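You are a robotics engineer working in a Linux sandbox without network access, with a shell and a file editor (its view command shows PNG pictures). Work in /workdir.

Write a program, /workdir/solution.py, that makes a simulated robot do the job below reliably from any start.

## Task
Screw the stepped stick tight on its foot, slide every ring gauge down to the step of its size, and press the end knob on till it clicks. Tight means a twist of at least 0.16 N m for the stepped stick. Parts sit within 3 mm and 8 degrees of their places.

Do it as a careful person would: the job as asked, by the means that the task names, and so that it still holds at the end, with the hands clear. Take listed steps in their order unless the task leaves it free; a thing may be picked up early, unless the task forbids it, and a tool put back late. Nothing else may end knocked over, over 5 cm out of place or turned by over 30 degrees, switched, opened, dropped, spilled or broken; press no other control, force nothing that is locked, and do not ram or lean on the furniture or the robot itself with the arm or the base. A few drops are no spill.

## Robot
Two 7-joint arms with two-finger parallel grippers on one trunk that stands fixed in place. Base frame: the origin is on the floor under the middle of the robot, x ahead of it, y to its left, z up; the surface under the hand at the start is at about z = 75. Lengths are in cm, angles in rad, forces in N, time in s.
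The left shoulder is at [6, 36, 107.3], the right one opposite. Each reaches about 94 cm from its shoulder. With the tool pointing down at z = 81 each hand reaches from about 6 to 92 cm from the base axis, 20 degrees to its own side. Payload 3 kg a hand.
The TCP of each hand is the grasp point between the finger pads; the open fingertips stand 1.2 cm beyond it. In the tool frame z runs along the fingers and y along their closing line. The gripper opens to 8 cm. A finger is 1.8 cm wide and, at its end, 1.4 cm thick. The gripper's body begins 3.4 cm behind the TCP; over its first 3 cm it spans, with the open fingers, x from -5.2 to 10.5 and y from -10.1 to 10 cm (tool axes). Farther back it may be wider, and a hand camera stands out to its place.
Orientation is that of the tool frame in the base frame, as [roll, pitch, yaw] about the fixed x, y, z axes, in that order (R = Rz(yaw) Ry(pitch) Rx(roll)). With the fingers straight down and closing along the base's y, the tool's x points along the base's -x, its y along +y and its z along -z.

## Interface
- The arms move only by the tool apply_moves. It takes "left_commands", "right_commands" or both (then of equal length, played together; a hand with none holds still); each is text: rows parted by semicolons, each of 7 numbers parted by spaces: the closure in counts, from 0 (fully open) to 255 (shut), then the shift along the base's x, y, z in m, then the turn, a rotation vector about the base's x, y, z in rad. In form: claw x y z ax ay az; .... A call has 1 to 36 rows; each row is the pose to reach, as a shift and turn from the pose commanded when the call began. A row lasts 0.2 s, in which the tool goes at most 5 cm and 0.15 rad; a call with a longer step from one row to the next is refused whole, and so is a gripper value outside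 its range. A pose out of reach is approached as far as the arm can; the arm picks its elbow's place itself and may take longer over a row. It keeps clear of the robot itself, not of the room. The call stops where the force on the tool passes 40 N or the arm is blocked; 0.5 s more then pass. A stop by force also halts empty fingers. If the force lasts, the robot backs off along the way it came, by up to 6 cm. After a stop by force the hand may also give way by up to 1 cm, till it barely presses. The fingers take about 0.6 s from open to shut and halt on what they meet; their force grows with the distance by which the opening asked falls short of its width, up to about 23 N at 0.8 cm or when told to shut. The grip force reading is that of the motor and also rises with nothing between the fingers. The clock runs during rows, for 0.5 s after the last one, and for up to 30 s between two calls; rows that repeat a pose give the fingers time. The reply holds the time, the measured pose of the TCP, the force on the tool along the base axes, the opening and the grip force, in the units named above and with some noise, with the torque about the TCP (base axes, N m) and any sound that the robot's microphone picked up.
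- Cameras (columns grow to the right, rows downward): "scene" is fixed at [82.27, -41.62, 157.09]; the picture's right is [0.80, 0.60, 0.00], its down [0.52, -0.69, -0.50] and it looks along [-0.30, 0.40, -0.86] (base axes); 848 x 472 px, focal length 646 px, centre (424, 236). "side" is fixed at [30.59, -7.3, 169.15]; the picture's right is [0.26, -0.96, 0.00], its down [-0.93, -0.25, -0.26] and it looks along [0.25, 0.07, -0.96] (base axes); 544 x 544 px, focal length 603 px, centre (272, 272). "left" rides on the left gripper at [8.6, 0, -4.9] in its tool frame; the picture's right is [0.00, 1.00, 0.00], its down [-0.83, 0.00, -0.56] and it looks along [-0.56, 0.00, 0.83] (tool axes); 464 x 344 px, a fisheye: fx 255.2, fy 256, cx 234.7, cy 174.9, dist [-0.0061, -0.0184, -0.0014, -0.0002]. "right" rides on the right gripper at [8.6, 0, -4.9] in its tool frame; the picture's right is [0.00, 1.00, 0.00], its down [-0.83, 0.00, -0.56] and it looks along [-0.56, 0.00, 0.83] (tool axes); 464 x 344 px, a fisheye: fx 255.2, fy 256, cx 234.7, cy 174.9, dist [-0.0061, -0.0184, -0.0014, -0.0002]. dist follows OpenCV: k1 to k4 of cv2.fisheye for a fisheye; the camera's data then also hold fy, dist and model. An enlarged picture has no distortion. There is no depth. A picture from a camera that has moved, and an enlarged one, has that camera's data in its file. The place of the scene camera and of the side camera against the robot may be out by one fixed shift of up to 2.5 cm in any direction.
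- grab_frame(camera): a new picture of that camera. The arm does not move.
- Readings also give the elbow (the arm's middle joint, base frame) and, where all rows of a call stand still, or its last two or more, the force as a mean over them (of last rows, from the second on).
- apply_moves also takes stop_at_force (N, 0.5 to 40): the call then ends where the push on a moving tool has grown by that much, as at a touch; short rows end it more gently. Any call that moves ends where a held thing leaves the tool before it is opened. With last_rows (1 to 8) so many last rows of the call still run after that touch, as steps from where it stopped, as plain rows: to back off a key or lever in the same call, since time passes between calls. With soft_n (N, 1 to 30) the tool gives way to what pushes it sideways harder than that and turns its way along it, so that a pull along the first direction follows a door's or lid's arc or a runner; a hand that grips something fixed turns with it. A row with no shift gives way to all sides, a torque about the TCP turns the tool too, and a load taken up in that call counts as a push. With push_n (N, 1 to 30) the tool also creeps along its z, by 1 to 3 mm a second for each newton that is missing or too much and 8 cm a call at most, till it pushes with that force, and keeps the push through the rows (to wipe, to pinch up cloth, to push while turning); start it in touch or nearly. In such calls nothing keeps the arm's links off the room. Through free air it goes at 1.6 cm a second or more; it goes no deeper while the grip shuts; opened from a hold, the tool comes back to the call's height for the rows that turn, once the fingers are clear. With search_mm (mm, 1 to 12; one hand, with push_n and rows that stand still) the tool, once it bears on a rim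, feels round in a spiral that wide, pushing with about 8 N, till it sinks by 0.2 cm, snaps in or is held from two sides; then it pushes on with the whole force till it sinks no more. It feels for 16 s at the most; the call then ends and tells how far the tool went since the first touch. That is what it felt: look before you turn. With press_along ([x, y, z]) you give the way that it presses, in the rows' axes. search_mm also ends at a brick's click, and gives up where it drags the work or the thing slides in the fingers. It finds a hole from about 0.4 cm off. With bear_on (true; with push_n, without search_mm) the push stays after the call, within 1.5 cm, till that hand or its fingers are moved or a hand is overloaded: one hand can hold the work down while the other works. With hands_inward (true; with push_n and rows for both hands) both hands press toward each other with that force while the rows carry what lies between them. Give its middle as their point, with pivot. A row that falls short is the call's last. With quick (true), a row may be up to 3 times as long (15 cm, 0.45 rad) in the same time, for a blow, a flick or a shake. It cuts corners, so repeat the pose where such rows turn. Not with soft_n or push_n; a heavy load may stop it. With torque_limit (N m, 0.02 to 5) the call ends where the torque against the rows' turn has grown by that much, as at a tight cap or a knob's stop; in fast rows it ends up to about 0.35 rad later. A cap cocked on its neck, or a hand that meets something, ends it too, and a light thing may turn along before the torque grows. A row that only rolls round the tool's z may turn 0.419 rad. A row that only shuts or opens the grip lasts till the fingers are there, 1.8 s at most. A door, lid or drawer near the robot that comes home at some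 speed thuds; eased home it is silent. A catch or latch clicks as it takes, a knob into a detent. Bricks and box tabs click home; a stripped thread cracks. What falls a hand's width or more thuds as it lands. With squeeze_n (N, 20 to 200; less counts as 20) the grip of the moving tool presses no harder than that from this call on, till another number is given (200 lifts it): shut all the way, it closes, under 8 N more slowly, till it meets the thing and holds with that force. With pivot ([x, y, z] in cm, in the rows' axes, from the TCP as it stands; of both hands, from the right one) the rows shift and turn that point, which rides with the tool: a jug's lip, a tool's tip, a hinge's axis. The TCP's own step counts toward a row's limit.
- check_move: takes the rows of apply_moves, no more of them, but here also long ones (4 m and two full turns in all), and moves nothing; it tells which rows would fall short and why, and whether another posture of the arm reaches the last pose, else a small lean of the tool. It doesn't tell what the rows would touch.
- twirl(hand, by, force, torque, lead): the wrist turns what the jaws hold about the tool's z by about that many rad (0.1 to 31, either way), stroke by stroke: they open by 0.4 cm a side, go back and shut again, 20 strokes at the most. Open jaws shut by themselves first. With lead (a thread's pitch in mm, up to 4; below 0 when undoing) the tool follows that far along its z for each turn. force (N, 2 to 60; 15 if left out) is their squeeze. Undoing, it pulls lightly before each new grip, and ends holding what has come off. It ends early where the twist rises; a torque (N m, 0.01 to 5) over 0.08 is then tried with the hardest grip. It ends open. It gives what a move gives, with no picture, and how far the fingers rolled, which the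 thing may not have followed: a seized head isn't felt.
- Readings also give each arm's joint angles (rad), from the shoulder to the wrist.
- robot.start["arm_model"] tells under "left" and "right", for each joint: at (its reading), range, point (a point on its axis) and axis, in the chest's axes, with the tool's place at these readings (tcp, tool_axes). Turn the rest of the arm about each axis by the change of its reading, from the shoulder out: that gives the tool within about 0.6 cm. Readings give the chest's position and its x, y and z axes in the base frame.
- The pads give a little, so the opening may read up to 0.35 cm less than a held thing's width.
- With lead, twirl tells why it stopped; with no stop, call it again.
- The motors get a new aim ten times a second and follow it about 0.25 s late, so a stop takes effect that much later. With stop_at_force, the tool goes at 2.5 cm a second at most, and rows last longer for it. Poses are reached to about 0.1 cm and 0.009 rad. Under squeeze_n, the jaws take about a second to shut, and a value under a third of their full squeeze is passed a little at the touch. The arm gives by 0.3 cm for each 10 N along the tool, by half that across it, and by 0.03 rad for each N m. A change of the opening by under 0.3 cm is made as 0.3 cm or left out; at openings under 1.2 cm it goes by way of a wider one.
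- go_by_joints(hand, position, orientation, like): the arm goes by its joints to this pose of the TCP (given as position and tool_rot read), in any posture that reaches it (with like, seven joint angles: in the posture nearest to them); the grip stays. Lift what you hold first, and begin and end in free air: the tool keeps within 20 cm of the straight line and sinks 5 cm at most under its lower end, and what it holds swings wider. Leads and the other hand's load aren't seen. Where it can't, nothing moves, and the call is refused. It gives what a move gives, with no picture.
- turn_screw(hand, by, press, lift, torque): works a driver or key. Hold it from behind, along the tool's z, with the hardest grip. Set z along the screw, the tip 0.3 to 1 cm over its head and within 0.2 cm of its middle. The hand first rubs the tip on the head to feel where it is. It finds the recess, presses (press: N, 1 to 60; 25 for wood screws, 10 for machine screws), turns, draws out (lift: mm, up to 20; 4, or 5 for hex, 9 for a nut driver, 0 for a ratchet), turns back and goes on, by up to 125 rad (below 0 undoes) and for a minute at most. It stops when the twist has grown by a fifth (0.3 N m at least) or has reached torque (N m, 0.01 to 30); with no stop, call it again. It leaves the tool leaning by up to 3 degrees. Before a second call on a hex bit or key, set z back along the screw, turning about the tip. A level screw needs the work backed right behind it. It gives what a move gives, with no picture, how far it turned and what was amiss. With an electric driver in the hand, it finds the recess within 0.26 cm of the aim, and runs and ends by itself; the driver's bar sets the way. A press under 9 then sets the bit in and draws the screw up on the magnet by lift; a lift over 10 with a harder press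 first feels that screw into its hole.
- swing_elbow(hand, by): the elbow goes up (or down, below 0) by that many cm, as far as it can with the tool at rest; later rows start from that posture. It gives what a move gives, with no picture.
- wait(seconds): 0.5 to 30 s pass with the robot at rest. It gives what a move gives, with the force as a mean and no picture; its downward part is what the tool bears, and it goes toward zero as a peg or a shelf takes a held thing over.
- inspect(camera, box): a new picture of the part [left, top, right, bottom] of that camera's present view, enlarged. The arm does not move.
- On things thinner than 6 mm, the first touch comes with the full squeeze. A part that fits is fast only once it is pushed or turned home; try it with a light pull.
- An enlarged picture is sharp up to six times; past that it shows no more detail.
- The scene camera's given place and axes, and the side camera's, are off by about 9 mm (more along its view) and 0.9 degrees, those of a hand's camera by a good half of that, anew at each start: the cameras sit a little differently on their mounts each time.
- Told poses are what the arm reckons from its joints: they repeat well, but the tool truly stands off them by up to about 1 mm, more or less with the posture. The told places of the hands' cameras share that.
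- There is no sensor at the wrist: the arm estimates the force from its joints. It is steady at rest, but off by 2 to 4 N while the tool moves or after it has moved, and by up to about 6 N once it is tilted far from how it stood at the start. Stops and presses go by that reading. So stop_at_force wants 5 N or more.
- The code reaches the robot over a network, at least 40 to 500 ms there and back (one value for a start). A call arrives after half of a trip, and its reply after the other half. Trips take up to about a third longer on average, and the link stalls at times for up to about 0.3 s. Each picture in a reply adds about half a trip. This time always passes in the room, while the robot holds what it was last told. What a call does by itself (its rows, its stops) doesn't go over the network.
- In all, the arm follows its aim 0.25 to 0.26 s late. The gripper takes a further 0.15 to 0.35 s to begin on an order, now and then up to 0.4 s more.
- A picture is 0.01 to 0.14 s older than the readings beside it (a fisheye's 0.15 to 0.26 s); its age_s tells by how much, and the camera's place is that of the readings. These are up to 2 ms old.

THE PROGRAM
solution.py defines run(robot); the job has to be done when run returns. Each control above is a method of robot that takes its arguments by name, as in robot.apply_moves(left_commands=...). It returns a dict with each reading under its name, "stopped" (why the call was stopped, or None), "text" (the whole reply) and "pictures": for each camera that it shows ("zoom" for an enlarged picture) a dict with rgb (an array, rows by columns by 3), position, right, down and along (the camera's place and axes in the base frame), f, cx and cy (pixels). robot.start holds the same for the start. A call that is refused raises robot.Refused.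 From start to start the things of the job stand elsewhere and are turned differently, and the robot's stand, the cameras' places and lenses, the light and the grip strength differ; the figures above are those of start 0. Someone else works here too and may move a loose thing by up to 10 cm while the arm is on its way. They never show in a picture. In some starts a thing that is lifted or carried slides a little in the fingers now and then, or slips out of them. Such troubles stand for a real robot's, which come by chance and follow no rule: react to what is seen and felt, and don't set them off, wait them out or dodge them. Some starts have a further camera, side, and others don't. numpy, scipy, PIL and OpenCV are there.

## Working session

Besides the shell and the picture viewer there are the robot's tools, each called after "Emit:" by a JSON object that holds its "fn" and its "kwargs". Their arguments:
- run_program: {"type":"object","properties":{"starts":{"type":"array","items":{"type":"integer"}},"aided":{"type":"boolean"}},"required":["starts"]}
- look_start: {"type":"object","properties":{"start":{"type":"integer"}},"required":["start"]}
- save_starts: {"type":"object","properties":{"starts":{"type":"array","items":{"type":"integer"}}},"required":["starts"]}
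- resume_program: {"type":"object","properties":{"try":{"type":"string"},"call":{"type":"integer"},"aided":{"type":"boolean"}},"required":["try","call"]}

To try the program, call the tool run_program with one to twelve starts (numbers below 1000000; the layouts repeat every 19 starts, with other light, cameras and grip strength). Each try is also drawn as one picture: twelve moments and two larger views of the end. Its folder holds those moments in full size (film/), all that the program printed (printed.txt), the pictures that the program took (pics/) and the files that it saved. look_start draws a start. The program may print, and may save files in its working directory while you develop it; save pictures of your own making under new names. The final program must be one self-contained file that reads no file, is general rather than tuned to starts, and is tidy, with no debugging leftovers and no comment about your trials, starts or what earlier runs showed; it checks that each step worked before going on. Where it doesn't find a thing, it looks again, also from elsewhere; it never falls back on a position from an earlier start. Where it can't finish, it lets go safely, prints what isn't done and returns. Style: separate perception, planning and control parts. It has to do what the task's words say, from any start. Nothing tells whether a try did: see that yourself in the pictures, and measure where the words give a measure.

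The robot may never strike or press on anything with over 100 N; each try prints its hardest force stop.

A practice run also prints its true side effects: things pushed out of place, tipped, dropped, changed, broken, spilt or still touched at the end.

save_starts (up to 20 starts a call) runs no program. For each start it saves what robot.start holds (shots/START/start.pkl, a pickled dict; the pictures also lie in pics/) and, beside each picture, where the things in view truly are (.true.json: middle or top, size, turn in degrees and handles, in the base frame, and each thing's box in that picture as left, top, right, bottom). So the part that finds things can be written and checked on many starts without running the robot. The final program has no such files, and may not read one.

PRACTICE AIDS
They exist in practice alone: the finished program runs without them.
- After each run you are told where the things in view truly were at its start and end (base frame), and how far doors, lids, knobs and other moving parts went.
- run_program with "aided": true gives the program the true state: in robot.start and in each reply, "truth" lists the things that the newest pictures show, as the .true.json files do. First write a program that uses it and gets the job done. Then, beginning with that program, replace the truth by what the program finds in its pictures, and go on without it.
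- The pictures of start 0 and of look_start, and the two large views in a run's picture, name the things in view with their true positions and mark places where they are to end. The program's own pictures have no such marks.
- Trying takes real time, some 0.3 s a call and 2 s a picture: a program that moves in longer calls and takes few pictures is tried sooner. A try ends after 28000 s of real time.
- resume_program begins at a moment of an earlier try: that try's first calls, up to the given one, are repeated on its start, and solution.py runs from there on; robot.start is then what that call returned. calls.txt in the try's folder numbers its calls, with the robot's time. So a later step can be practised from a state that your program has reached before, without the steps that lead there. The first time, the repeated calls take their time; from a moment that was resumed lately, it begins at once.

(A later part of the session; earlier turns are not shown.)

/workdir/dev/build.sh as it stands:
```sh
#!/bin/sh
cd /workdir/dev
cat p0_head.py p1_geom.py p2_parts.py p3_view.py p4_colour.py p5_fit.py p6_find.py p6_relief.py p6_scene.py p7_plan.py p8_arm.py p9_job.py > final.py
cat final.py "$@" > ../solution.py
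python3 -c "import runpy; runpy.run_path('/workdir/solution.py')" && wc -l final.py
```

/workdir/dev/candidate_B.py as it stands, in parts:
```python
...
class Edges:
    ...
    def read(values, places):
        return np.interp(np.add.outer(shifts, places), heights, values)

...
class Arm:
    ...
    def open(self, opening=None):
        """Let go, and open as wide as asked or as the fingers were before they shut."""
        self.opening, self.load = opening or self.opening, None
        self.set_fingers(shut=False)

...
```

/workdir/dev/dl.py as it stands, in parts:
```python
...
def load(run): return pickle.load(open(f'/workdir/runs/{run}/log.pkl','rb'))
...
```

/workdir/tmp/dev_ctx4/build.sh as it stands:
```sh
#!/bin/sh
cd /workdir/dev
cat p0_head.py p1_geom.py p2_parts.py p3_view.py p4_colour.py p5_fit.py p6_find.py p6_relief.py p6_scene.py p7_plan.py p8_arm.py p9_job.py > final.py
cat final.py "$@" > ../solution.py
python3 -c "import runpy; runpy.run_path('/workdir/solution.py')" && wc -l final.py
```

Emit:
{"fn": "resume_program", "kwargs": {"try": "063_start266008", "call": 150}}

```text
start 266008: the program ran to its end; ended at 324 s after 0 calls; force stops 1, the hardest at 40 N; side effects: gauge stick is still touched; picture: runs/064_start266008/film.png
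truly, at the start (base frame, cm): blue ring gauge middle [73.1, -27.4, 75.4], turned 6.0 degrees; orange ring gauge middle [76.0, 0.3, 75.4], turned -138.0 degrees; green ring gauge middle [54.0, -3.2, 75.4], turned -10.0 degrees; purple ring gauge middle [48.9, -27.2, 75.4], turned 62.0 degrees; yellow ring gauge middle [51.5, -9.4, 75.4], turned -133.0 degrees; red ring gauge middle [61.5, -31.3, 75.4], turned -23.0 degrees; teal ring gauge middle [73.4, 14.9, 75.4], turned -24.0 degrees; stepped stick middle [60.3, 16.0, 76.2], turned 49.0 degrees; end knob middle [49.9, 8.9, 76.9], turned 40.0 degrees; gauge board middle [63.5, -15.5, 75.8], turned -90.0 degrees; stick board middle [54.9, 9.5, 76.0], turned -119.0 degrees; crucible carriage middle [55.0, 38.0, 75.9], turned -93.0 degrees; crucible middle [64.6, 38.3, 76.8], turned -80.0 degrees; gauge leaflet middle [89.8, 8.5, 88.3], turned -88.0 degrees; plaster flask middle [64.5, 47.0, 78.3], turned -90.0 degrees; flask cradle middle [55.0, 46.5, 76.3], turned -86.0 degrees
truly, at the end (base frame, cm): blue ring gauge middle [73.1, -27.4, 75.4], turned 6.0 degrees; orange ring gauge middle [68.1, 19.2, 75.4], turned -117.0 degrees; green ring gauge middle [54.0, -3.2, 75.4], turned -10.0 degrees; purple ring gauge middle [48.9, -27.2, 75.4], turned 62.0 degrees; yellow ring gauge middle [51.5, -9.4, 75.4], turned -133.0 degrees; red ring gauge middle [61.5, -31.3, 75.4], turned -23.0 degrees; teal ring gauge middle [73.4, 14.9, 75.4], turned -24.0 degrees; stepped stick middle [65.5, 1.5, 83.6], turned -49.0 degrees; end knob middle [49.9, 8.9, 76.9], turned 40.0 degrees; stick board middle [54.9, 9.5, 76.0], turned -119.0 degrees; gauge board middle [63.5, -15.5, 75.8], turned -90.0 degrees; gauge leaflet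 middle [89.8, 8.5, 88.3], turned -88.0 degrees; crucible middle [64.6, 38.3, 76.8], turned -80.0 degrees; crucible carriage middle [55.0, 38.0, 75.9], turned -93.0 degrees
['t: 323.6', 'left_position: [65.48, 1.47, 89.32]', 'left_tool_rot: [-3.141, -0.005, 1.311]', 'left_force: [-2.5, 0.6, -1.3]', 'left_wrist_torque: [0.0, -0.2, 0.05]', 'left_width: 1.1', 'left_grasp_force: 36.3', 'right_position: [42.02, -35.99, 118.0]', 'right_tool_rot: [3.14, 0.002, -3.14]', 'right_force: [-1.7, -0.8, -0.5]', 'right_wrist_torque: [0.06, -0.24, 0.11]', 'right_width: 7.96', 'right_grasp_force: 0.1', 'stops so far: 1, the hardest at 40 N', 'stopped: the force on the tool passed its limit at 40 N (the readings are from after the stop); the commanded pose is now the measured one', 'fingers rolled: 6.981', 'strokes: 4']
```

```bash
cd /workdir/dev; ./build.sh; md5sum ../solution.py candidate_B.py; cat > j3.py <<'E'
exec(open('dl.py').read())
for run in [r for r in sorted(os.listdir('/workdir/runs')) if r[:3]>='044' and os.path.exists(f'/workdir/runs/{r}/log.pkl')]:
    C=[c for c in load(run)['calls'] if 't' in c[2]]; o=run[:3]+run[9:].rjust(7)
    for i,(n,k,r) in enumerate(C):
        if n=='twirl':
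            h=k['hand']
            if C[i-1][0]!='twirl': o+=' z%.2f'%C[i-1][2][h+'_position'][2]
            o+=' >%.2f F%.0f w%.1f %s'%(r[h+'_position'][2],r[h+'_force'][2],r[h+'_width'],(r['stopped'] or '-')[:12])
    print(o)
E
python3 j3.py; ls ../runs/063_start266005/pics | grep png | sed -n '44,52p' | tr '\n' ' '
```

```text
2327 final.py
926f21b6d72d5d1699900fde7524f8b9  ../solution.py
926f21b6d72d5d1699900fde7524f8b9  candidate_B.py
044 570000 z89.90 >89.56 F2 w1.9 - >89.54 F2 w1.9 it turns too
044 570001 z89.89 >89.57 F-1 w1.9 - >89.55 F-1 w1.9 -
044 570002 z89.75 >89.60 F0 w1.9 - >89.61 F1 w1.9 -
044 570003 z89.81 >89.50 F-0 w1.9 - >89.37 F-1 w1.9 it turns too
045 570004 z89.83 >89.54 F0 w1.9 - >89.40 F-1 w1.9 -
045 570005 z89.89 >89.55 F-0 w1.9 - >89.48 F1 w1.9 -
045 570006 z89.88 >89.60 F0 w1.9 - >89.61 F-1 w1.9 it turns too
045 570007 z89.78 >89.37 F-0 w1.9 - >89.28 F-1 w1.9 it turns too
046 570008 z89.82 >89.48 F-1 w1.9 - >89.38 F-0 w1.9 the twist at
046 760005 z89.76 >89.49 F1 w1.9 - >89.27 F1 w1.9 the twist at
046 760006 z89.78 >89.39 F1 w1.9 - >89.23 F-0 w1.9 it turns too
046 760010 z91.55 >91.21 F-0 w1.4 - >91.16 F0 w1.4 -
047 570011 z89.83 >89.62 F-1 w1.9 - >89.51 F0 w1.9 the twist at
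047 570013 z89.78 >89.62 F-0 w1.9 - >89.69 F-1 w1.9 -
047 570014 z89.76 >89.45 F0 w1.9 - >89.41 F0 w1.9 -
047 570018
049   2108 z89.80 >89.57 F0 w1.9 - >89.47 F-0 w1.9 -
049   2200 z89.91 >89.53 F2 w1.9 - >89.39 F0 w1.9 it turns too
049   2276 z89.77 >89.53 F2 w1.9 - >89.43 F2 w1.9 -
049 570018 z89.80 >89.48 F-0 w1.9 - >89.43 F1 w1.9 -
050   2108 z89.79 >89.44 F-0 w1.9 - >89.39 F-0 w1.9 -
050 570018 z89.83 >89.53 F2 w1.9 - >89.45 F1 w1.9 -
061 133014 z89.83 >89.55 F-1 w1.9 - >89.55 F-1 w1.9 -
061 133016 z89.79 >89.48 F1 w1.9 - >89.35 F1 w1.9 the twist at
061 133017 z89.85 >89.41 F-0 w1.9 - >89.25 F2 w1.9 it turns too
061 133018 z89.80 >89.53 F0 w1.9 - >89.45 F0 w1.9 it turns too
065_zoom.png 070_zoom.png 075_zoom.png 080_zoom.png 085_zoom.png 089_zoom.png 099_zoom.png 104_zoom.png 109_zoom.png 
```

```bash
cd /workdir; md5sum solution.py dev/candidate_B.py; wc -l solution.py; ls runs | tail -5
```

```text
926f21b6d72d5d1699900fde7524f8b9  solution.py
926f21b6d72d5d1699900fde7524f8b9  dev/candidate_B.py
2327 solution.py
063_start266005
063_start266008
063_start266012
063_start266013
064_start266008
```

```bash
cd /workdir/dev; cat p9_job.py
```

```text
# ======================================================================================================
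# The job
# ======================================================================================================

STATIONS = [(58, 19, 115), (52, 8, 113), (64, 27, 116)]
NUDGES = [(0, 0, 0), (0, 0, 0), (0.14, 0, 0), (-0.14, 0, 0), (0, 0.14, 0), (0, -0.14, 0)]
SEATED = 0.25
KNOB_PRESS, HARDEST_PRESS = 22, 30
MOST_SETBACKS_IN_A_ROW, MOST_STEPS = 8, 90


class Job:
    """The state of the work, and its steps. A step may end early, when it has only made room for itself."""

    def __init__(self, robot):
        self.arms = [Arm(robot, "left"), Arm(robot, "right")]
        self.scene, self.shunned, self.cleared = None, [], set()
        self.calibrated = self.up_to_date = self.tight = self.clicked = False
        self.setbacks = 0

    # ---- Moving about --------------------------------------------------------------------------------

    def surroundings(self, arm):
        """The relief that an arm must keep clear of, and the points of its hand and its load."""
        relief = self.scene.relief() if self.scene else unseen_relief(max(53.5, abs(arm.pose.p[1]) + 13))
        return relief, hand_cloud(round(arm.width, 1), arm.load)

    def reach(self, arm, goal, beyond=()):
        """Take an arm to a pose over all that is in the way, if it can go there and on along a further path."""
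        relief, cloud = self.surroundings(arm)
        for path in routes(arm.pose, goal, relief, cloud):
            legs = plan_legs(arm, relief, cloud, path, beyond)
            if not legs:
                continue
            if goal is not arm.parking:
                for other in self.arms:
                    if other is not arm:
                        self.park(other)
            if arm.can_follow([*path, *beyond]):
                for posture, leg in legs:
                    if posture is not None:
                        arm.take_posture(posture)
                    arm.follow(leg)
                return True
        return False

    def go(self, arm, goals, then_down=0.0):
        """Take an arm to the first of these poses that it can reach and go down from."""
        if not any(self.reach(arm, goal, poses_between(goal, goal.shifted(-then_down * UP))) for goal in goals):
            raise Setback(f"the {arm.hand} arm finds no way")

    def park(self, arm):
        if not arm.parked:
            self.go(arm, [arm.parking])
            self.raise_elbow(arm)
            arm.parked = True

    def raise_elbow(self, arm):
        arm.take_posture(next(swivels(arm.kinematics, *self.surroundings(arm), arm.joints), arm.joints))

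    def straighten(self, arm):
        """An elbow wanders as the arm works. Bring it back up, with the hand well over everything."""
        if not arm.parked and elbow_astray(arm) > 9.0:
            self.reach(arm, arm.pose.shifted(max(TABLE + 30 - arm.pose.p[2], 0) * UP))
            for _ in range(2):
                self.raise_elbow(arm)

    def working_first(self):
        return sorted(self.arms, key=lambda arm: arm.parked)

    def in_turn(self, choices):
        """The choices, with another one first after each setback."""
        return choices[self.setbacks:] + choices[:self.setbacks]

    # ---- Looking -------------------------------------------------------------------------------------

    def photograph(self, arm):
        """Pictures from a station above the table: those that cover it, and close-ups of all that may be a part."""
        x, y, z = STATIONS[max(self.setbacks - 1, 0) % len(STATIONS)]
        below = np.array([x, arm.side * y, TABLE])
        self.go(arm, [Pose(below + (z - TABLE) * UP, tool_axes(0.0, np.radians(24)))])
        arm.set_fingers(shut=True)
        wide = arm.picture_of(below, 50)
        arm.mount.cast = colour_cast(wide)
        covering = [wide, *(arm.picture_of(below + (ahead, left, 0), 15) for ahead in (-10, 19) for left in (-14, 14))]
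        overview = Overview(covering)
        foot = self.scene.foot if self.calibrated else guess_foot([overview])
        sought = LOOSE[len(self.scene.stand):] if self.calibrated else LOOSE
        roughs = [rough for shape in sought for rough in guess(overview, shape, foot)] if foot else []
        close_ups = [arm.picture_of(rough.middle, rough.shape.length / 2 + 2.5) for rough in roughs]
        arm.open()
        return covering, close_ups

    def calibrate(self):
        """Find the errors of both hands' cameras and the foot's exact place, from views of the foot."""
        places = {}
        for arm in self.working_first():
            views = []
            for pose in calibration_views(self.scene, arm):
                if self.reach(arm, pose):
                    arm.rest()
                    views.append(arm.picture_of(self.scene.foot.at(1.0), 7.0))
            foot, share = fit_part(self.scene.foot, views, FROM_AFAR, LEVEL, mount=arm.mount)
            if len(views) < 3 or share < 0.4:
                raise Setback(f"the {arm.hand} camera does not show the foot well")
            self.scene.foot, places[arm] = foot, foot.origin
        self.scene.foot = Part(FOOT, np.mean(list(places.values()), axis=0), UP)
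        for arm, place in places.items():
            arm.mount.offset = self.scene.foot.origin - place
        self.calibrated = True

    def survey(self):
        """Look over the whole table and find everything anew."""
        if self.calibrated:
            self.recheck_stand()
        stations = [self.photograph(arm) for arm in self.working_first()]
        if not self.calibrated:
            self.scene = rough_scene(stations)
            if not self.scene:
                raise Setback("the foot is not to be seen")
            self.calibrate()
        self.scene = read_scene(stations, self.scene.foot, self.scene.stand)
        self.up_to_date = True

    def view_stand(self):
        """A picture of the stand from the side."""
        arm = self.working_first()[0]
        self.go(arm, self.in_turn(side_views(self.scene, arm)))
        arm.open(max(arm.opening, 4.0))
        return arm.picture_of(self.scene.foot.at(9.0), 7.5)

    def look_on_stick(self, shape):
        """See whether a ring or the knob is on the stick, and how high."""
        scene = self.scene
        part, share = find_on_stick(self.view_stand(), shape, scene.stand[0])
        scene.stand = [other for other in scene.stand if other.shape is not shape]
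        if share > 0.25:
            scene.stand.append(replace(scene.place_of(shape), origin=scene.foot.at(part.origin[2] - TABLE)))
        return share > 0.25

    def recheck_stand(self):
        """After a setback the stick may have fallen off the stud, or a part may have dropped onto the stick."""
        scene = self.scene
        if self.tight:
            self.look_on_stick(next((ring for ring in RINGS if scene.over_seat(ring) > SEATED), KNOB))
            return
        scene.stand = [scene.place_of(STICK)]
        if stick_on_foot(self.view_stand(), scene) is None:
            scene.stand = []

    def look_again(self, arm, part):
        """A close look at a loose part, which may have been moved; from two places if one leaves a doubt."""
        radius, others, here = part.shape.length / 2 + 1.6, self.scene.parts(part.shape), arm.pose
        views = [arm.picture_of(part.middle, radius)]
        seen, share = find_again(part, views[0], others)
        if share < least_share(part.shape):
            raise Setback(f"the {part.shape.name} is not where it was")
        aside = here.shifted(3.0 * UP - 6.0 * level(here.swing_and_twist()[1]))
        if needs_second_look(seen, share, self.scene.ground) and self.reach(arm, aside):
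            arm.rest()
            views.append(arm.picture_of(seen.middle, radius))
            self.go(arm, [here])
            seen = best_of([fit_near(seen, views, self.scene.ground, others), (seen, least_share(seen.shape))])[0]
        if seen.shape.bore and seen.axis @ part.axis < -0.9:
            seen = seen.flipped()
        self.scene.loose[part.shape] = seen
        return seen

    def look_in_hand(self, arm):
        """See how a part sits in the hand. Gives the pictures, which also show what is right under it."""
        arm.rest()
        held = arm.load.carried_by(arm.pose)
        views = ([arm.picture_of(held.at(8.0), 4.5), arm.picture_of(held.origin, 5.5)] if held.shape is STICK
                 else [arm.picture_of(held.at(-0.6), 3.2)])
        held, share = find_in_hand(held, views, arm.pose.R[:, 1])
        if share < (0.42 if held.shape is STICK else 0.25):
            raise Setback(f"the {held.shape.name} is not in the hand as it should be")
        arm.load = as_held(held, arm.pose)
        return views

    # ---- Taking and setting down ---------------------------------------------------------------------

    def loose(self, shape):
        if shape not in self.scene.loose:
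            raise Setback(f"the {shape.name} is not to be seen")
        return self.scene.loose[shape]

    def grasps(self, part, **wishes):
        return plan_grasps(self.scene, self.arms, part, shunned=self.shunned, **wishes)[:16]

    def take(self, grasps):
        """Take a part by the first grasp in reach. Gives that grasp, or None if a close look calls for a new plan."""
        self.straighten(grasps[0].arm)
        for grasp in grasps:
            above = grasp.pose.shifted((3.5 + 0.6 * grasp.part.shape.length) * UP)
            if self.reach(grasp.arm, above, poses_between(above, grasp.pose)):
                break
        else:
            self.shunned += grasps[:1]
            raise Setback("no grasp is in reach")
        arm = grasp.arm
        arm.open(grasp.opening)
        part = self.look_again(arm, grasp.part)
        shift = (part.frame.to_world(grasp.part.frame.to_local(grasp.pose.p)) - grasp.pose.p
                 if part.shape is STICK and part.lies else part.middle - grasp.part.middle)
        if np.linalg.norm(shift / (0.35, 0.35, 0.2)) > 1 or angle_between(part.axis, grasp.part.axis) > 0.25:
            return None
        grasp = replace(grasp, part=part, pose=grasp.pose.shifted(shift * (1, 1, 0)))
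        self.shunned.append(grasp)
        arm.go_straight(grasp.pose.shifted(2.0 * UP), step=1.5)
        if not arm.ease_to(grasp.pose):
            raise Setback(f"the hand met something on its way to the {part.shape.name}")
        arm.grip(*grasp.widths)
        self.shunned.pop()
        arm.load = as_held(self.scene.loose.pop(part.shape), arm.pose)
        return replace(grasp, pose=arm.pose)

    def set_down(self, arm):
        """Lay what an arm holds on a free spot."""
        poses = plan_setting_down(self.scene, arm, arm.load, arm.opening)
        self.go(arm, [pose.shifted(2.0 * UP) for pose in poses], then_down=2.0)
        arm.rise(-2.0, step=0.3, touch=6)
        part = at_rest(arm.load.carried_by(arm.pose))
        arm.open()
        arm.rise(3.5 + 0.6 * part.shape.length, step=1.5)
        self.look_again(arm, part)

    def put_aside(self, part):
        """Move a part to a free spot; if it is hemmed in, the nearest neighbour that isn't."""
        def distance(other):
            points = other.frame.to_world(other.shape.sparse_surface)
            return 0.0 if other is part else np.linalg.norm(points - part.middle, axis=1).min()

        for other in sorted(self.scene.loose.values(), key=distance):
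            if distance(other) > 10:
                break
            grasps = self.grasps(other, grip=STICK_BALANCE if other.shape is STICK and other.lies else None)
            if not grasps and other.lies and other.shape is not STICK:
                grasps = self.grasps(other, askew=True)
            if grasps:
                grasp = self.take(grasps)
                if grasp:
                    grasp.arm.rise(2.0, step=0.7)
                    self.set_down(grasp.arm)
                return
        raise Setback(f"the hand has no room to take the {part.shape.name}")

    def aim(self, arm, gap, nudge):
        """Bring what an arm holds in line with the stand, a gap over it, by what its camera shows of both."""
        scene, shape = self.scene, arm.load.shape
        top = scene.stand[0] if scene.stand else scene.foot
        target = scene.place_of(shape).at(entry_height(shape) + gap)
        for _ in range(4):
            views = self.look_in_hand(arm)
            held = arm.load.carried_by(arm.pose)
            seen = target + axis_as_seen(top, views, [held, *scene.stand[1:]]) + nudge
            axes = turn_onto(held.axis, UP) @ arm.pose.R
            arm.go_straight(Pose(seen - axes @ arm.load.origin, axes), step=0.5)
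            if np.linalg.norm((seen - held.origin)[:2]) < 0.25 and held.tilt < (0.02 if shape is STICK else 0.1):
                return

    def insert(self, arm, least, most):
        """Lower what an arm holds onto the stand, till it comes to rest between two heights over its place."""
        scene, shape = self.scene, arm.load.shape
        entry = entry_height(shape)
        self.go(arm, plan_hovering(scene, arm, arm.load, arm.opening, 1.8), then_down=entry + 1.8)
        for nudge in NUDGES if shape is STICK else NUDGES[:3]:
            self.aim(arm, 1.2, nudge)
            over, lowest = plan_lowering(scene, arm.pose, arm.load, arm.opening)
            if shape.bore:
                arm.rise(max(lowest, 0.08) - over, step=0.4, touch=8)
            elif shape is KNOB:
                arm.rise(entry + 0.4 - over, step=0.4, touch=6)
                arm.feel_down(KNOB_PRESS)
            else:
                arm.rise(-over, step=0.15, touch=6)
            over = plan_lowering(scene, arm.pose, arm.load, arm.opening)[0]
            if least < over < most or (shape is KNOB and arm.heard_click):
                return
            arm.rise(entry + 1.2 - over, step=1.0)
        raise Setback(f"the {shape.name} does not go on")

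    # ---- The steps -----------------------------------------------------------------------------------

    def in_the_way(self):
        """A part that must leave the foot's side while the hand can still get there, or None."""
        scene = self.scene
        built = replace(scene, stand=[scene.place_of(STICK)], loose={})
        near = sorted((part for part in scene.loose.values() if part.shape is not STICK and scene.off_foot(part) < 14),
                      key=scene.off_foot)
        for part in near:
            if part.shape in self.cleared:
                continue
            grasps = plan_grasps(built, self.arms, part, best_tilt(part.shape))[:8]
            if scene.off_foot(part) < 7.0 or not any(g.cost < 3.2 and can_be_seated(built, g) for g in grasps):
                return part
            self.cleared.add(part.shape)
        return near[0] if near and not plan_tightening(scene, self.arms) else None

    def mount_stick(self):
        """Stand the stick on the foot's stud."""
        scene, stick, obstacle = self.scene, self.loose(STICK), self.in_the_way()
        grasps = [] if obstacle else [grasp for grasp in self.grasps(stick) if can_be_erected(scene, grasp)]
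        if not grasps:
            return self.put_aside(obstacle or stick)
        grasp = self.take(grasps)
        if not grasp:
            return
        arm = grasp.arm
        if stick.lies:
            self.erect(grasp)
        arm.rise(2.0, step=0.7)
        self.insert(arm, 0.25, 0.8)
        arm.open()
        scene.stand.append(scene.place_of(STICK))

    def erect(self, grasp):
        """Raise the top of the lying stick, so that it swings upright between the pads; if it doesn't, lay it back."""
        arm, path, grip = grasp.arm, erecting_path(grasp), np.mean(STICK.grip)
        hinge = arm.load.at(grip)
        arm.follow(path)
        arm.load = Part(STICK, arm.pose.to_world(hinge) - grip * UP, UP).seen_from(arm.pose)
        try:
            self.look_in_hand(arm)
        except Setback:
            arm.follow([*path[::-1], grasp.pose], touch=15)
            arm.open()
            raise

    def screw_stick(self):
        """Spin the stick down its thread by the top step, then tighten it by the collar."""
        for attempt in range(3):
            rise = stick_on_foot(self.view_stand(), self.scene)
            if rise is None:
                raise Setback("the stick does not stand on the foot")
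            if rise < 0.17:
                return self.tighten_collar()
            if attempt < 2:
                self.spin_down(rise)
        raise Setback("the stick does not go down its thread")

    def spin_down(self, rise):
        arm, grip = self.working_first()[0], self.scene.place_of(STICK).at(rise + np.mean(STICK.grip) + 0.3)
        self.go(arm, [Pose(grip + 3.5 * UP, tool_axes(heading * arm.side, 0.0)) for heading in (1.5, 0.5, 2.5)], 4.0)
        arm.open(3.0)
        arm.rise(-3.5, step=0.5, touch=6)
        for _ in range(2):
            arm.twirl(np.pi * (10 * rise / THREAD_PITCH_MM + 1.3))
        arm.open()

    def tighten_collar(self):
        """Turn the collar with the hardest grip till the fingers slip on it, which takes well over the twist asked."""
        for arm, stroke in self.in_turn(plan_tightening(self.scene, self.arms)):
            above = stroke[0].shifted((STICK.length + 1.0) * UP)
            if self.reach(arm, above, [*poses_between(above, stroke[0]), *stroke]):
                break
        else:
            raise Setback("the collar is out of reach")
        stick = self.scene.stand[0]
        arm.open(COLLAR_OPENING)
        if not arm.ease_to(stroke[0]):
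            raise Setback("the hand met something on its way to the collar")
        views = []
        for strokes_made in range(10):
            arm.go_straight(stroke[0])
            arm.rest()
            views.append(arm.picture_of(stick.at(4.0), 3.0))
            if strokes_made >= 2 and not has_turned(*views[-2:], stick):
                self.tight = True
                return
            arm.grip(2 * STICK.radius - 0.4, 2 * STICK.radius + 0.3)
            arm.follow(stroke[1:])
            arm.open()
            arm.follow(pose.shifted(0.6 * UP) for pose in stroke[::-1])
        raise Setback("the stick goes on turning")

    def fetch(self, shape):
        """Take a ring or the knob so that it can go to its place. Gives the arm, or None if room was made instead."""
        part = self.loose(shape)
        grasps = [grasp for grasp in self.grasps(part, tilt=best_tilt(shape)) if can_be_seated(self.scene, grasp)]
        grasp = self.take(grasps) if grasps else self.put_aside(part)
        if grasp:
            grasp.arm.rise(2.0, step=0.7)
            return grasp.arm
        return None

    def slide_on_ring(self, ring):
        if self.scene.over_seat(ring) < np.inf:
            return self.lead_down(ring)
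        arm = self.fetch(ring)
        if arm:
            self.insert(arm, -0.8, entry_height(ring) - 0.7)
            arm.open()
            if not self.look_on_stick(ring):
                raise Setback(f"the {ring.name} is not on the stick")

    def lead_down(self, ring):
        """Take hold of a ring that hangs cocked above its step, from side after side till it goes down."""
        scene, arm, held, opening = self.scene, self.working_first()[0], threading_hold(ring), 2 * ring.radius + 1.2
        for turned in (0.0, -arm.side, arm.side):
            self.go(arm, plan_hovering(scene, arm, held, opening, 1.8, turned), entry_height(ring) + 1.8)
            arm.open(opening)
            over, lowest = plan_lowering(scene, arm.pose, held, opening)
            hold = max(scene.over_seat(ring), lowest + 0.15)
            arm.rise(hold - over, step=0.5, touch=8)
            arm.set_fingers(shut=True)
            arm.rise(max(lowest, 0.08) - hold, step=0.2, touch=12)
            arm.open()
            if self.look_on_stick(ring) and scene.over_seat(ring) <= SEATED:
                return
            if scene.over_seat(ring) == np.inf:
                break
        raise Setback(f"the {ring.name} does not go down to its step")

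    def put_on_knob(self):
        arm = self.fetch(KNOB)
        if not arm:
            return
        arm.heard_click = False
        try:
            self.insert(arm, -0.8, 0.45)
            arm.open()
        finally:
            self.clicked = arm.heard_click
        if not self.look_on_stick(KNOB):
            raise Setback("the knob is not on the stick")

    def press_knob(self):
        """Press on the knob's top with the shut fingers."""
        arm, top = self.working_first()[0], self.scene.place_of(KNOB).at(KNOB.length + 1.2)
        self.go(arm, [Pose(top + 2.0 * UP, tool_axes(heading * arm.side, 0.0)) for heading in (1.5, 0.0, 3.0)], 2.0)
        arm.heard_click = False
        arm.set_fingers(shut=True)
        arm.rise(-2.8, step=0.12, touch=6)
        arm.press_down(HARDEST_PRESS)
        self.clicked = arm.heard_click
        on_stick = self.look_on_stick(KNOB)
        self.clicked = on_stick and (self.clicked or self.scene.over_seat(KNOB) < 0.05)
        if not self.clicked:
            raise Setback("the knob does not click")

    # ---- The course of the work ----------------------------------------------------------------------

    def remaining(self):
        """What isn't done yet, in its order: the words for each step, and the step."""
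        over = {shape: self.scene.over_seat(shape) if self.scene else np.inf for shape in LOOSE}
        steps = [(over[STICK] == np.inf, "standing the stepped stick on its foot", self.mount_stick),
                 (not self.tight, "screwing the stepped stick tight", self.screw_stick),
                 *((over[ring] > SEATED, f"sliding down the {ring.name}", functools.partial(self.slide_on_ring, ring))
                   for ring in RINGS),
                 (over[KNOB] == np.inf, "putting on the end knob", self.put_on_knob),
                 (not self.clicked, "pressing the end knob till it clicks", self.press_knob)]
        return [(words, step) for left, words, step in steps if left]

    def let_go(self, arm):
        """Free the hand without dropping anything, and lift it clear."""
        arm.rest()
        if arm.load and arm.width > 0.5:
            with contextlib.suppress(Setback):
                self.set_down(arm)
        if arm.load and arm.width > 0.5:
            arm.rise(TABLE - arm.pose.p[2], step=0.5, touch=6)
        arm.open()
        arm.rise(max(TABLE + 22 - arm.pose.p[2], 0.0), step=2.0)

    def recover(self):
        self.up_to_date = False
        for arm in self.arms:
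            if not arm.parked:
                with contextlib.suppress(Setback):
                    self.let_go(arm)

    def work(self):
        fewest_left = len(self.remaining())
        for _ in range(MOST_STEPS):
            if not self.remaining() or self.setbacks >= MOST_SETBACKS_IN_A_ROW:
                return
            try:
                step = self.remaining()[0][1] if self.up_to_date else self.survey
                step()
            except Setback as setback:
                print(f"Setback: {setback}.")
                self.setbacks += 1
                self.recover()
            if len(self.remaining()) < fewest_left:
                fewest_left, self.setbacks = len(self.remaining()), 0

    def finish(self):
        """Bring both hands clear and say how the work stands."""
        if self.remaining():
            self.recover()
        for arm in self.arms:
            with contextlib.suppress(Setback):
                self.park(arm)
        left = ", ".join(words for words, _ in self.remaining())
        print(f"Not done: {left}." if left else "Done: the stick is tight, and the rings and the knob are on.")


def run(robot):
    job = Job(robot)
    try:
        job.work()
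    finally:
        job.finish()
```

```bash
cd /workdir/dev; grep -n "def twirl" -A22 p*.py | head -60; cat j3.py; ls ../runs/064_start266008; grep -n -i "twirl" ../runs/063_start266008/calls.txt | cut -c1-400
```

```text
p8_arm.py:140:    def twirl(self, angle):
p8_arm.py-141-        self.readings = self.call("twirl", hand=self.hand, by=angle, force=20, torque=0.22, lead=THREAD_PITCH_MM)
p8_arm.py-142-
p8_arm.py-143-    def picture_of(self, point, radius):
p8_arm.py-144-        """An enlarged picture of a ball of this radius about a point."""
p8_arm.py-145-        pose, lens = self.pose.shifted(-self.mount.offset), self.lens
p8_arm.py-146-        local = self.mount.correct(Pose(pose.to_world(self.camera.p), pose.R @ self.camera.R)).to_local(point)
p8_arm.py-147-        size = np.array(lens["rgb"].shape[1::-1])
p8_arm.py-148-        half = np.clip(lens["f"] * np.arctan2(radius, np.linalg.norm(local)), self.SMALLEST_BOX / 2, size.min() / 2)
p8_arm.py-149-        centre = (lens["cx"], lens["cy"]) + lens["f"] * angle_between(local, UP) * unit(local[:2])
p8_arm.py-150-        centre = np.clip(centre, half, size - half)
p8_arm.py-151-        box = np.clip(np.round([centre - half, centre + half]), 0, size).astype(int).ravel().tolist()
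p8_arm.py-152-        zoom = self.call("inspect", camera=self.hand, box=box)["pictures"]["zoom"]
p8_arm.py-153-        return View(zoom["rgb"], camera_pose(zoom), zoom["f"], (zoom["cx"], zoom["cy"]), self.mount)
exec(open('dl.py').read())
for run in [r for r in sorted(os.listdir('/workdir/runs')) if r[:3]>='044' and os.path.exists(f'/workdir/runs/{r}/log.pkl')]:
    C=[c for c in load(run)['calls'] if 't' in c[2]]; o=run[:3]+run[9:].rjust(7)
    for i,(n,k,r) in enumerate(C):
        if n=='twirl':
            h=k['hand']
            if C[i-1][0]!='twirl': o+=' z%.2f'%C[i-1][2][h+'_position'][2]
            o+=' >%.2f F%.0f w%.1f %s'%(r[h+'_position'][2],r[h+'_force'][2],r[h+'_width'],(r['stopped'] or '-')[:12])
    print(o)
calls.txt
film
film.png
printed.txt
solution.py
149:149 283.7 s twirl
150:150 323.6 s twirl
```

```bash
cd /workdir/dev; sed -n 1,140p p0_head.py; ls
```

```text
"""Assemble the gauge stand: screw on the stepped stick, slide the ring gauges down, press on the end knob.

The file has these parts: geometry, what is known of the parts and the gripper, perception, planning,
control, and the job itself. Lengths are in cm and angles in rad unless a name says otherwise.
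"""
import contextlib
import functools
import itertools
from dataclasses import dataclass, replace

import cv2
import numpy as np
from scipy import ndimage
from scipy.spatial.transform import Rotation
build.sh
c0.py
c1.py
calls.py
candidate_A.py
candidate_B.py
dbg.py
dl.py
ds.py
e1.py
e10.py
e11.py
e12.py
e2.py
e3.py
e4.py
e5.py
e6.py
e7.py
e8.py
e9.py
ed.py
ev.sh
exp2.py
exp_base.py
f1.py
f2.py
final.py
g1.py
g2.py
g3.py
g4.py
g5.py
g6.py
g7.py
g8.py
g9.py
h1.py
h2.py
h3.py
h4.py
h5.py
h6.py
h7.py
h8.py
i1.py
i2.py
i3.py
i4.py
i5.py
j1.py
j2.py
j3.py
k1.py
k2.py
k3.py
k4.py
k5.py
k6.py
k7.py
lib.py
lib_old.py
m1.py
mk_close.py
mk_knob.py
p0_head.py
p1_geom.py
p2_parts.py
p3_view.py
p4_colour.py
p5_fit.py
p6_find.py
p6_relief.py
p6_scene.py
p7_plan.py
p8_arm.py
p9_job.py
res.py
s1.py
s2.py
s3.py
s4.py
s5.py
s6.py
s7.py
s8.py
sheet.py
sheet2.py
stress.py
t_45.py
t_cal.py
t_col.py
t_col2.py
t_cover.py
t_elb.py
t_foot.py
t_foot2.py
t_guess.py
t_ih.py
t_ih2.py
t_kin.py
t_legs.py
t_loc.py
t_ov.py
t_p2.py
t_park.py
t_peg.py
t_plan.py
t_rel.py
t_route.py
t_seat.py
t_shape.py
t_shape2.py
t_stick.py
t_sv.py
t_wood.py
u1.py
u2.py
u3.py
unused.py
v1.py
v2.py
weak.py
wrap.py
x30.py
x_elb.py
x_hang.py
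x_res.py
```

```bash
cd /workdir/dev; /usr/bin/env python3 j3.py 2>&1 | tail -45; cat ../runs/064_start266008/printed.txt | cut -c1-900; sed -n 140,156p ../runs/063_start266008/calls.txt
```

```text
044 570000 z89.90 >89.56 F2 w1.9 - >89.54 F2 w1.9 it turns too
044 570001 z89.89 >89.57 F-1 w1.9 - >89.55 F-1 w1.9 -
044 570002 z89.75 >89.60 F0 w1.9 - >89.61 F1 w1.9 -
044 570003 z89.81 >89.50 F-0 w1.9 - >89.37 F-1 w1.9 it turns too
045 570004 z89.83 >89.54 F0 w1.9 - >89.40 F-1 w1.9 -
045 570005 z89.89 >89.55 F-0 w1.9 - >89.48 F1 w1.9 -
045 570006 z89.88 >89.60 F0 w1.9 - >89.61 F-1 w1.9 it turns too
045 570007 z89.78 >89.37 F-0 w1.9 - >89.28 F-1 w1.9 it turns too
046 570008 z89.82 >89.48 F-1 w1.9 - >89.38 F-0 w1.9 the twist at
046 760005 z89.76 >89.49 F1 w1.9 - >89.27 F1 w1.9 the twist at
046 760006 z89.78 >89.39 F1 w1.9 - >89.23 F-0 w1.9 it turns too
046 760010 z91.55 >91.21 F-0 w1.4 - >91.16 F0 w1.4 -
047 570011 z89.83 >89.62 F-1 w1.9 - >89.51 F0 w1.9 the twist at
047 570013 z89.78 >89.62 F-0 w1.9 - >89.69 F-1 w1.9 -
047 570014 z89.76 >89.45 F0 w1.9 - >89.41 F0 w1.9 -
047 570018
049   2108 z89.80 >89.57 F0 w1.9 - >89.47 F-0 w1.9 -
049   2200 z89.91 >89.53 F2 w1.9 - >89.39 F0 w1.9 it turns too
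049   2276 z89.77 >89.53 F2 w1.9 - >89.43 F2 w1.9 -
049 570018 z89.80 >89.48 F-0 w1.9 - >89.43 F1 w1.9 -
050   2108 z89.79 >89.44 F-0 w1.9 - >89.39 F-0 w1.9 -
050 570018 z89.83 >89.53 F2 w1.9 - >89.45 F1 w1.9 -
061 133014 z89.83 >89.55 F-1 w1.9 - >89.55 F-1 w1.9 -
061 133016 z89.79 >89.48 F1 w1.9 - >89.35 F1 w1.9 the twist at
061 133017 z89.85 >89.41 F-0 w1.9 - >89.25 F2 w1.9 it turns too
061 133018 z89.80 >89.53 F0 w1.9 - >89.45 F0 w1.9 it turns too
['t: 323.6', 'left_position: [65.48, 1.47, 89.32]', 'left_tool_rot: [-3.141, -0.005, 1.311]', 'left_force: [-2.5, 0.6, -1.3]', 'left_wrist_torque: [0.0, -0.2, 0.05]', 'left_width: 1.1', 'left_grasp_force: 36.3', 'right_position: [42.02, -35.99, 118.0]', 'right_tool_rot: [3.14, 0.002, -3.14]', 'right_force: [-1.7, -0.8, -0.5]', 'right_wrist_torque: [0.06, -0.24, 0.11]', 'right_width: 7.96', 'right_grasp_force: 0.1', 'stops so far: 1, the hardest at 40 N', 'stopped: the force on the tool passed its limit at 40 N (the readings are from after the stop); the commanded pose is now the measured one', 'fingers rolled: 6.981', 'strokes: 4']
140 207.5 s apply_moves
141 207.6 s check_move
142 213.3 s apply_moves
143 215.1 s apply_moves
144 215.1 s inspect
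145 215.2 s check_move
146 217.8 s apply_moves
147 219.4 s apply_moves
148 221.6 s apply_moves
149 283.7 s twirl
150 323.6 s twirl
151 325.2 s apply_moves
152 325.4 s check_move
153 328.5 s apply_moves
154 329.9 s apply_moves
155 329.9 s inspect
156 330.1 s check_move
```

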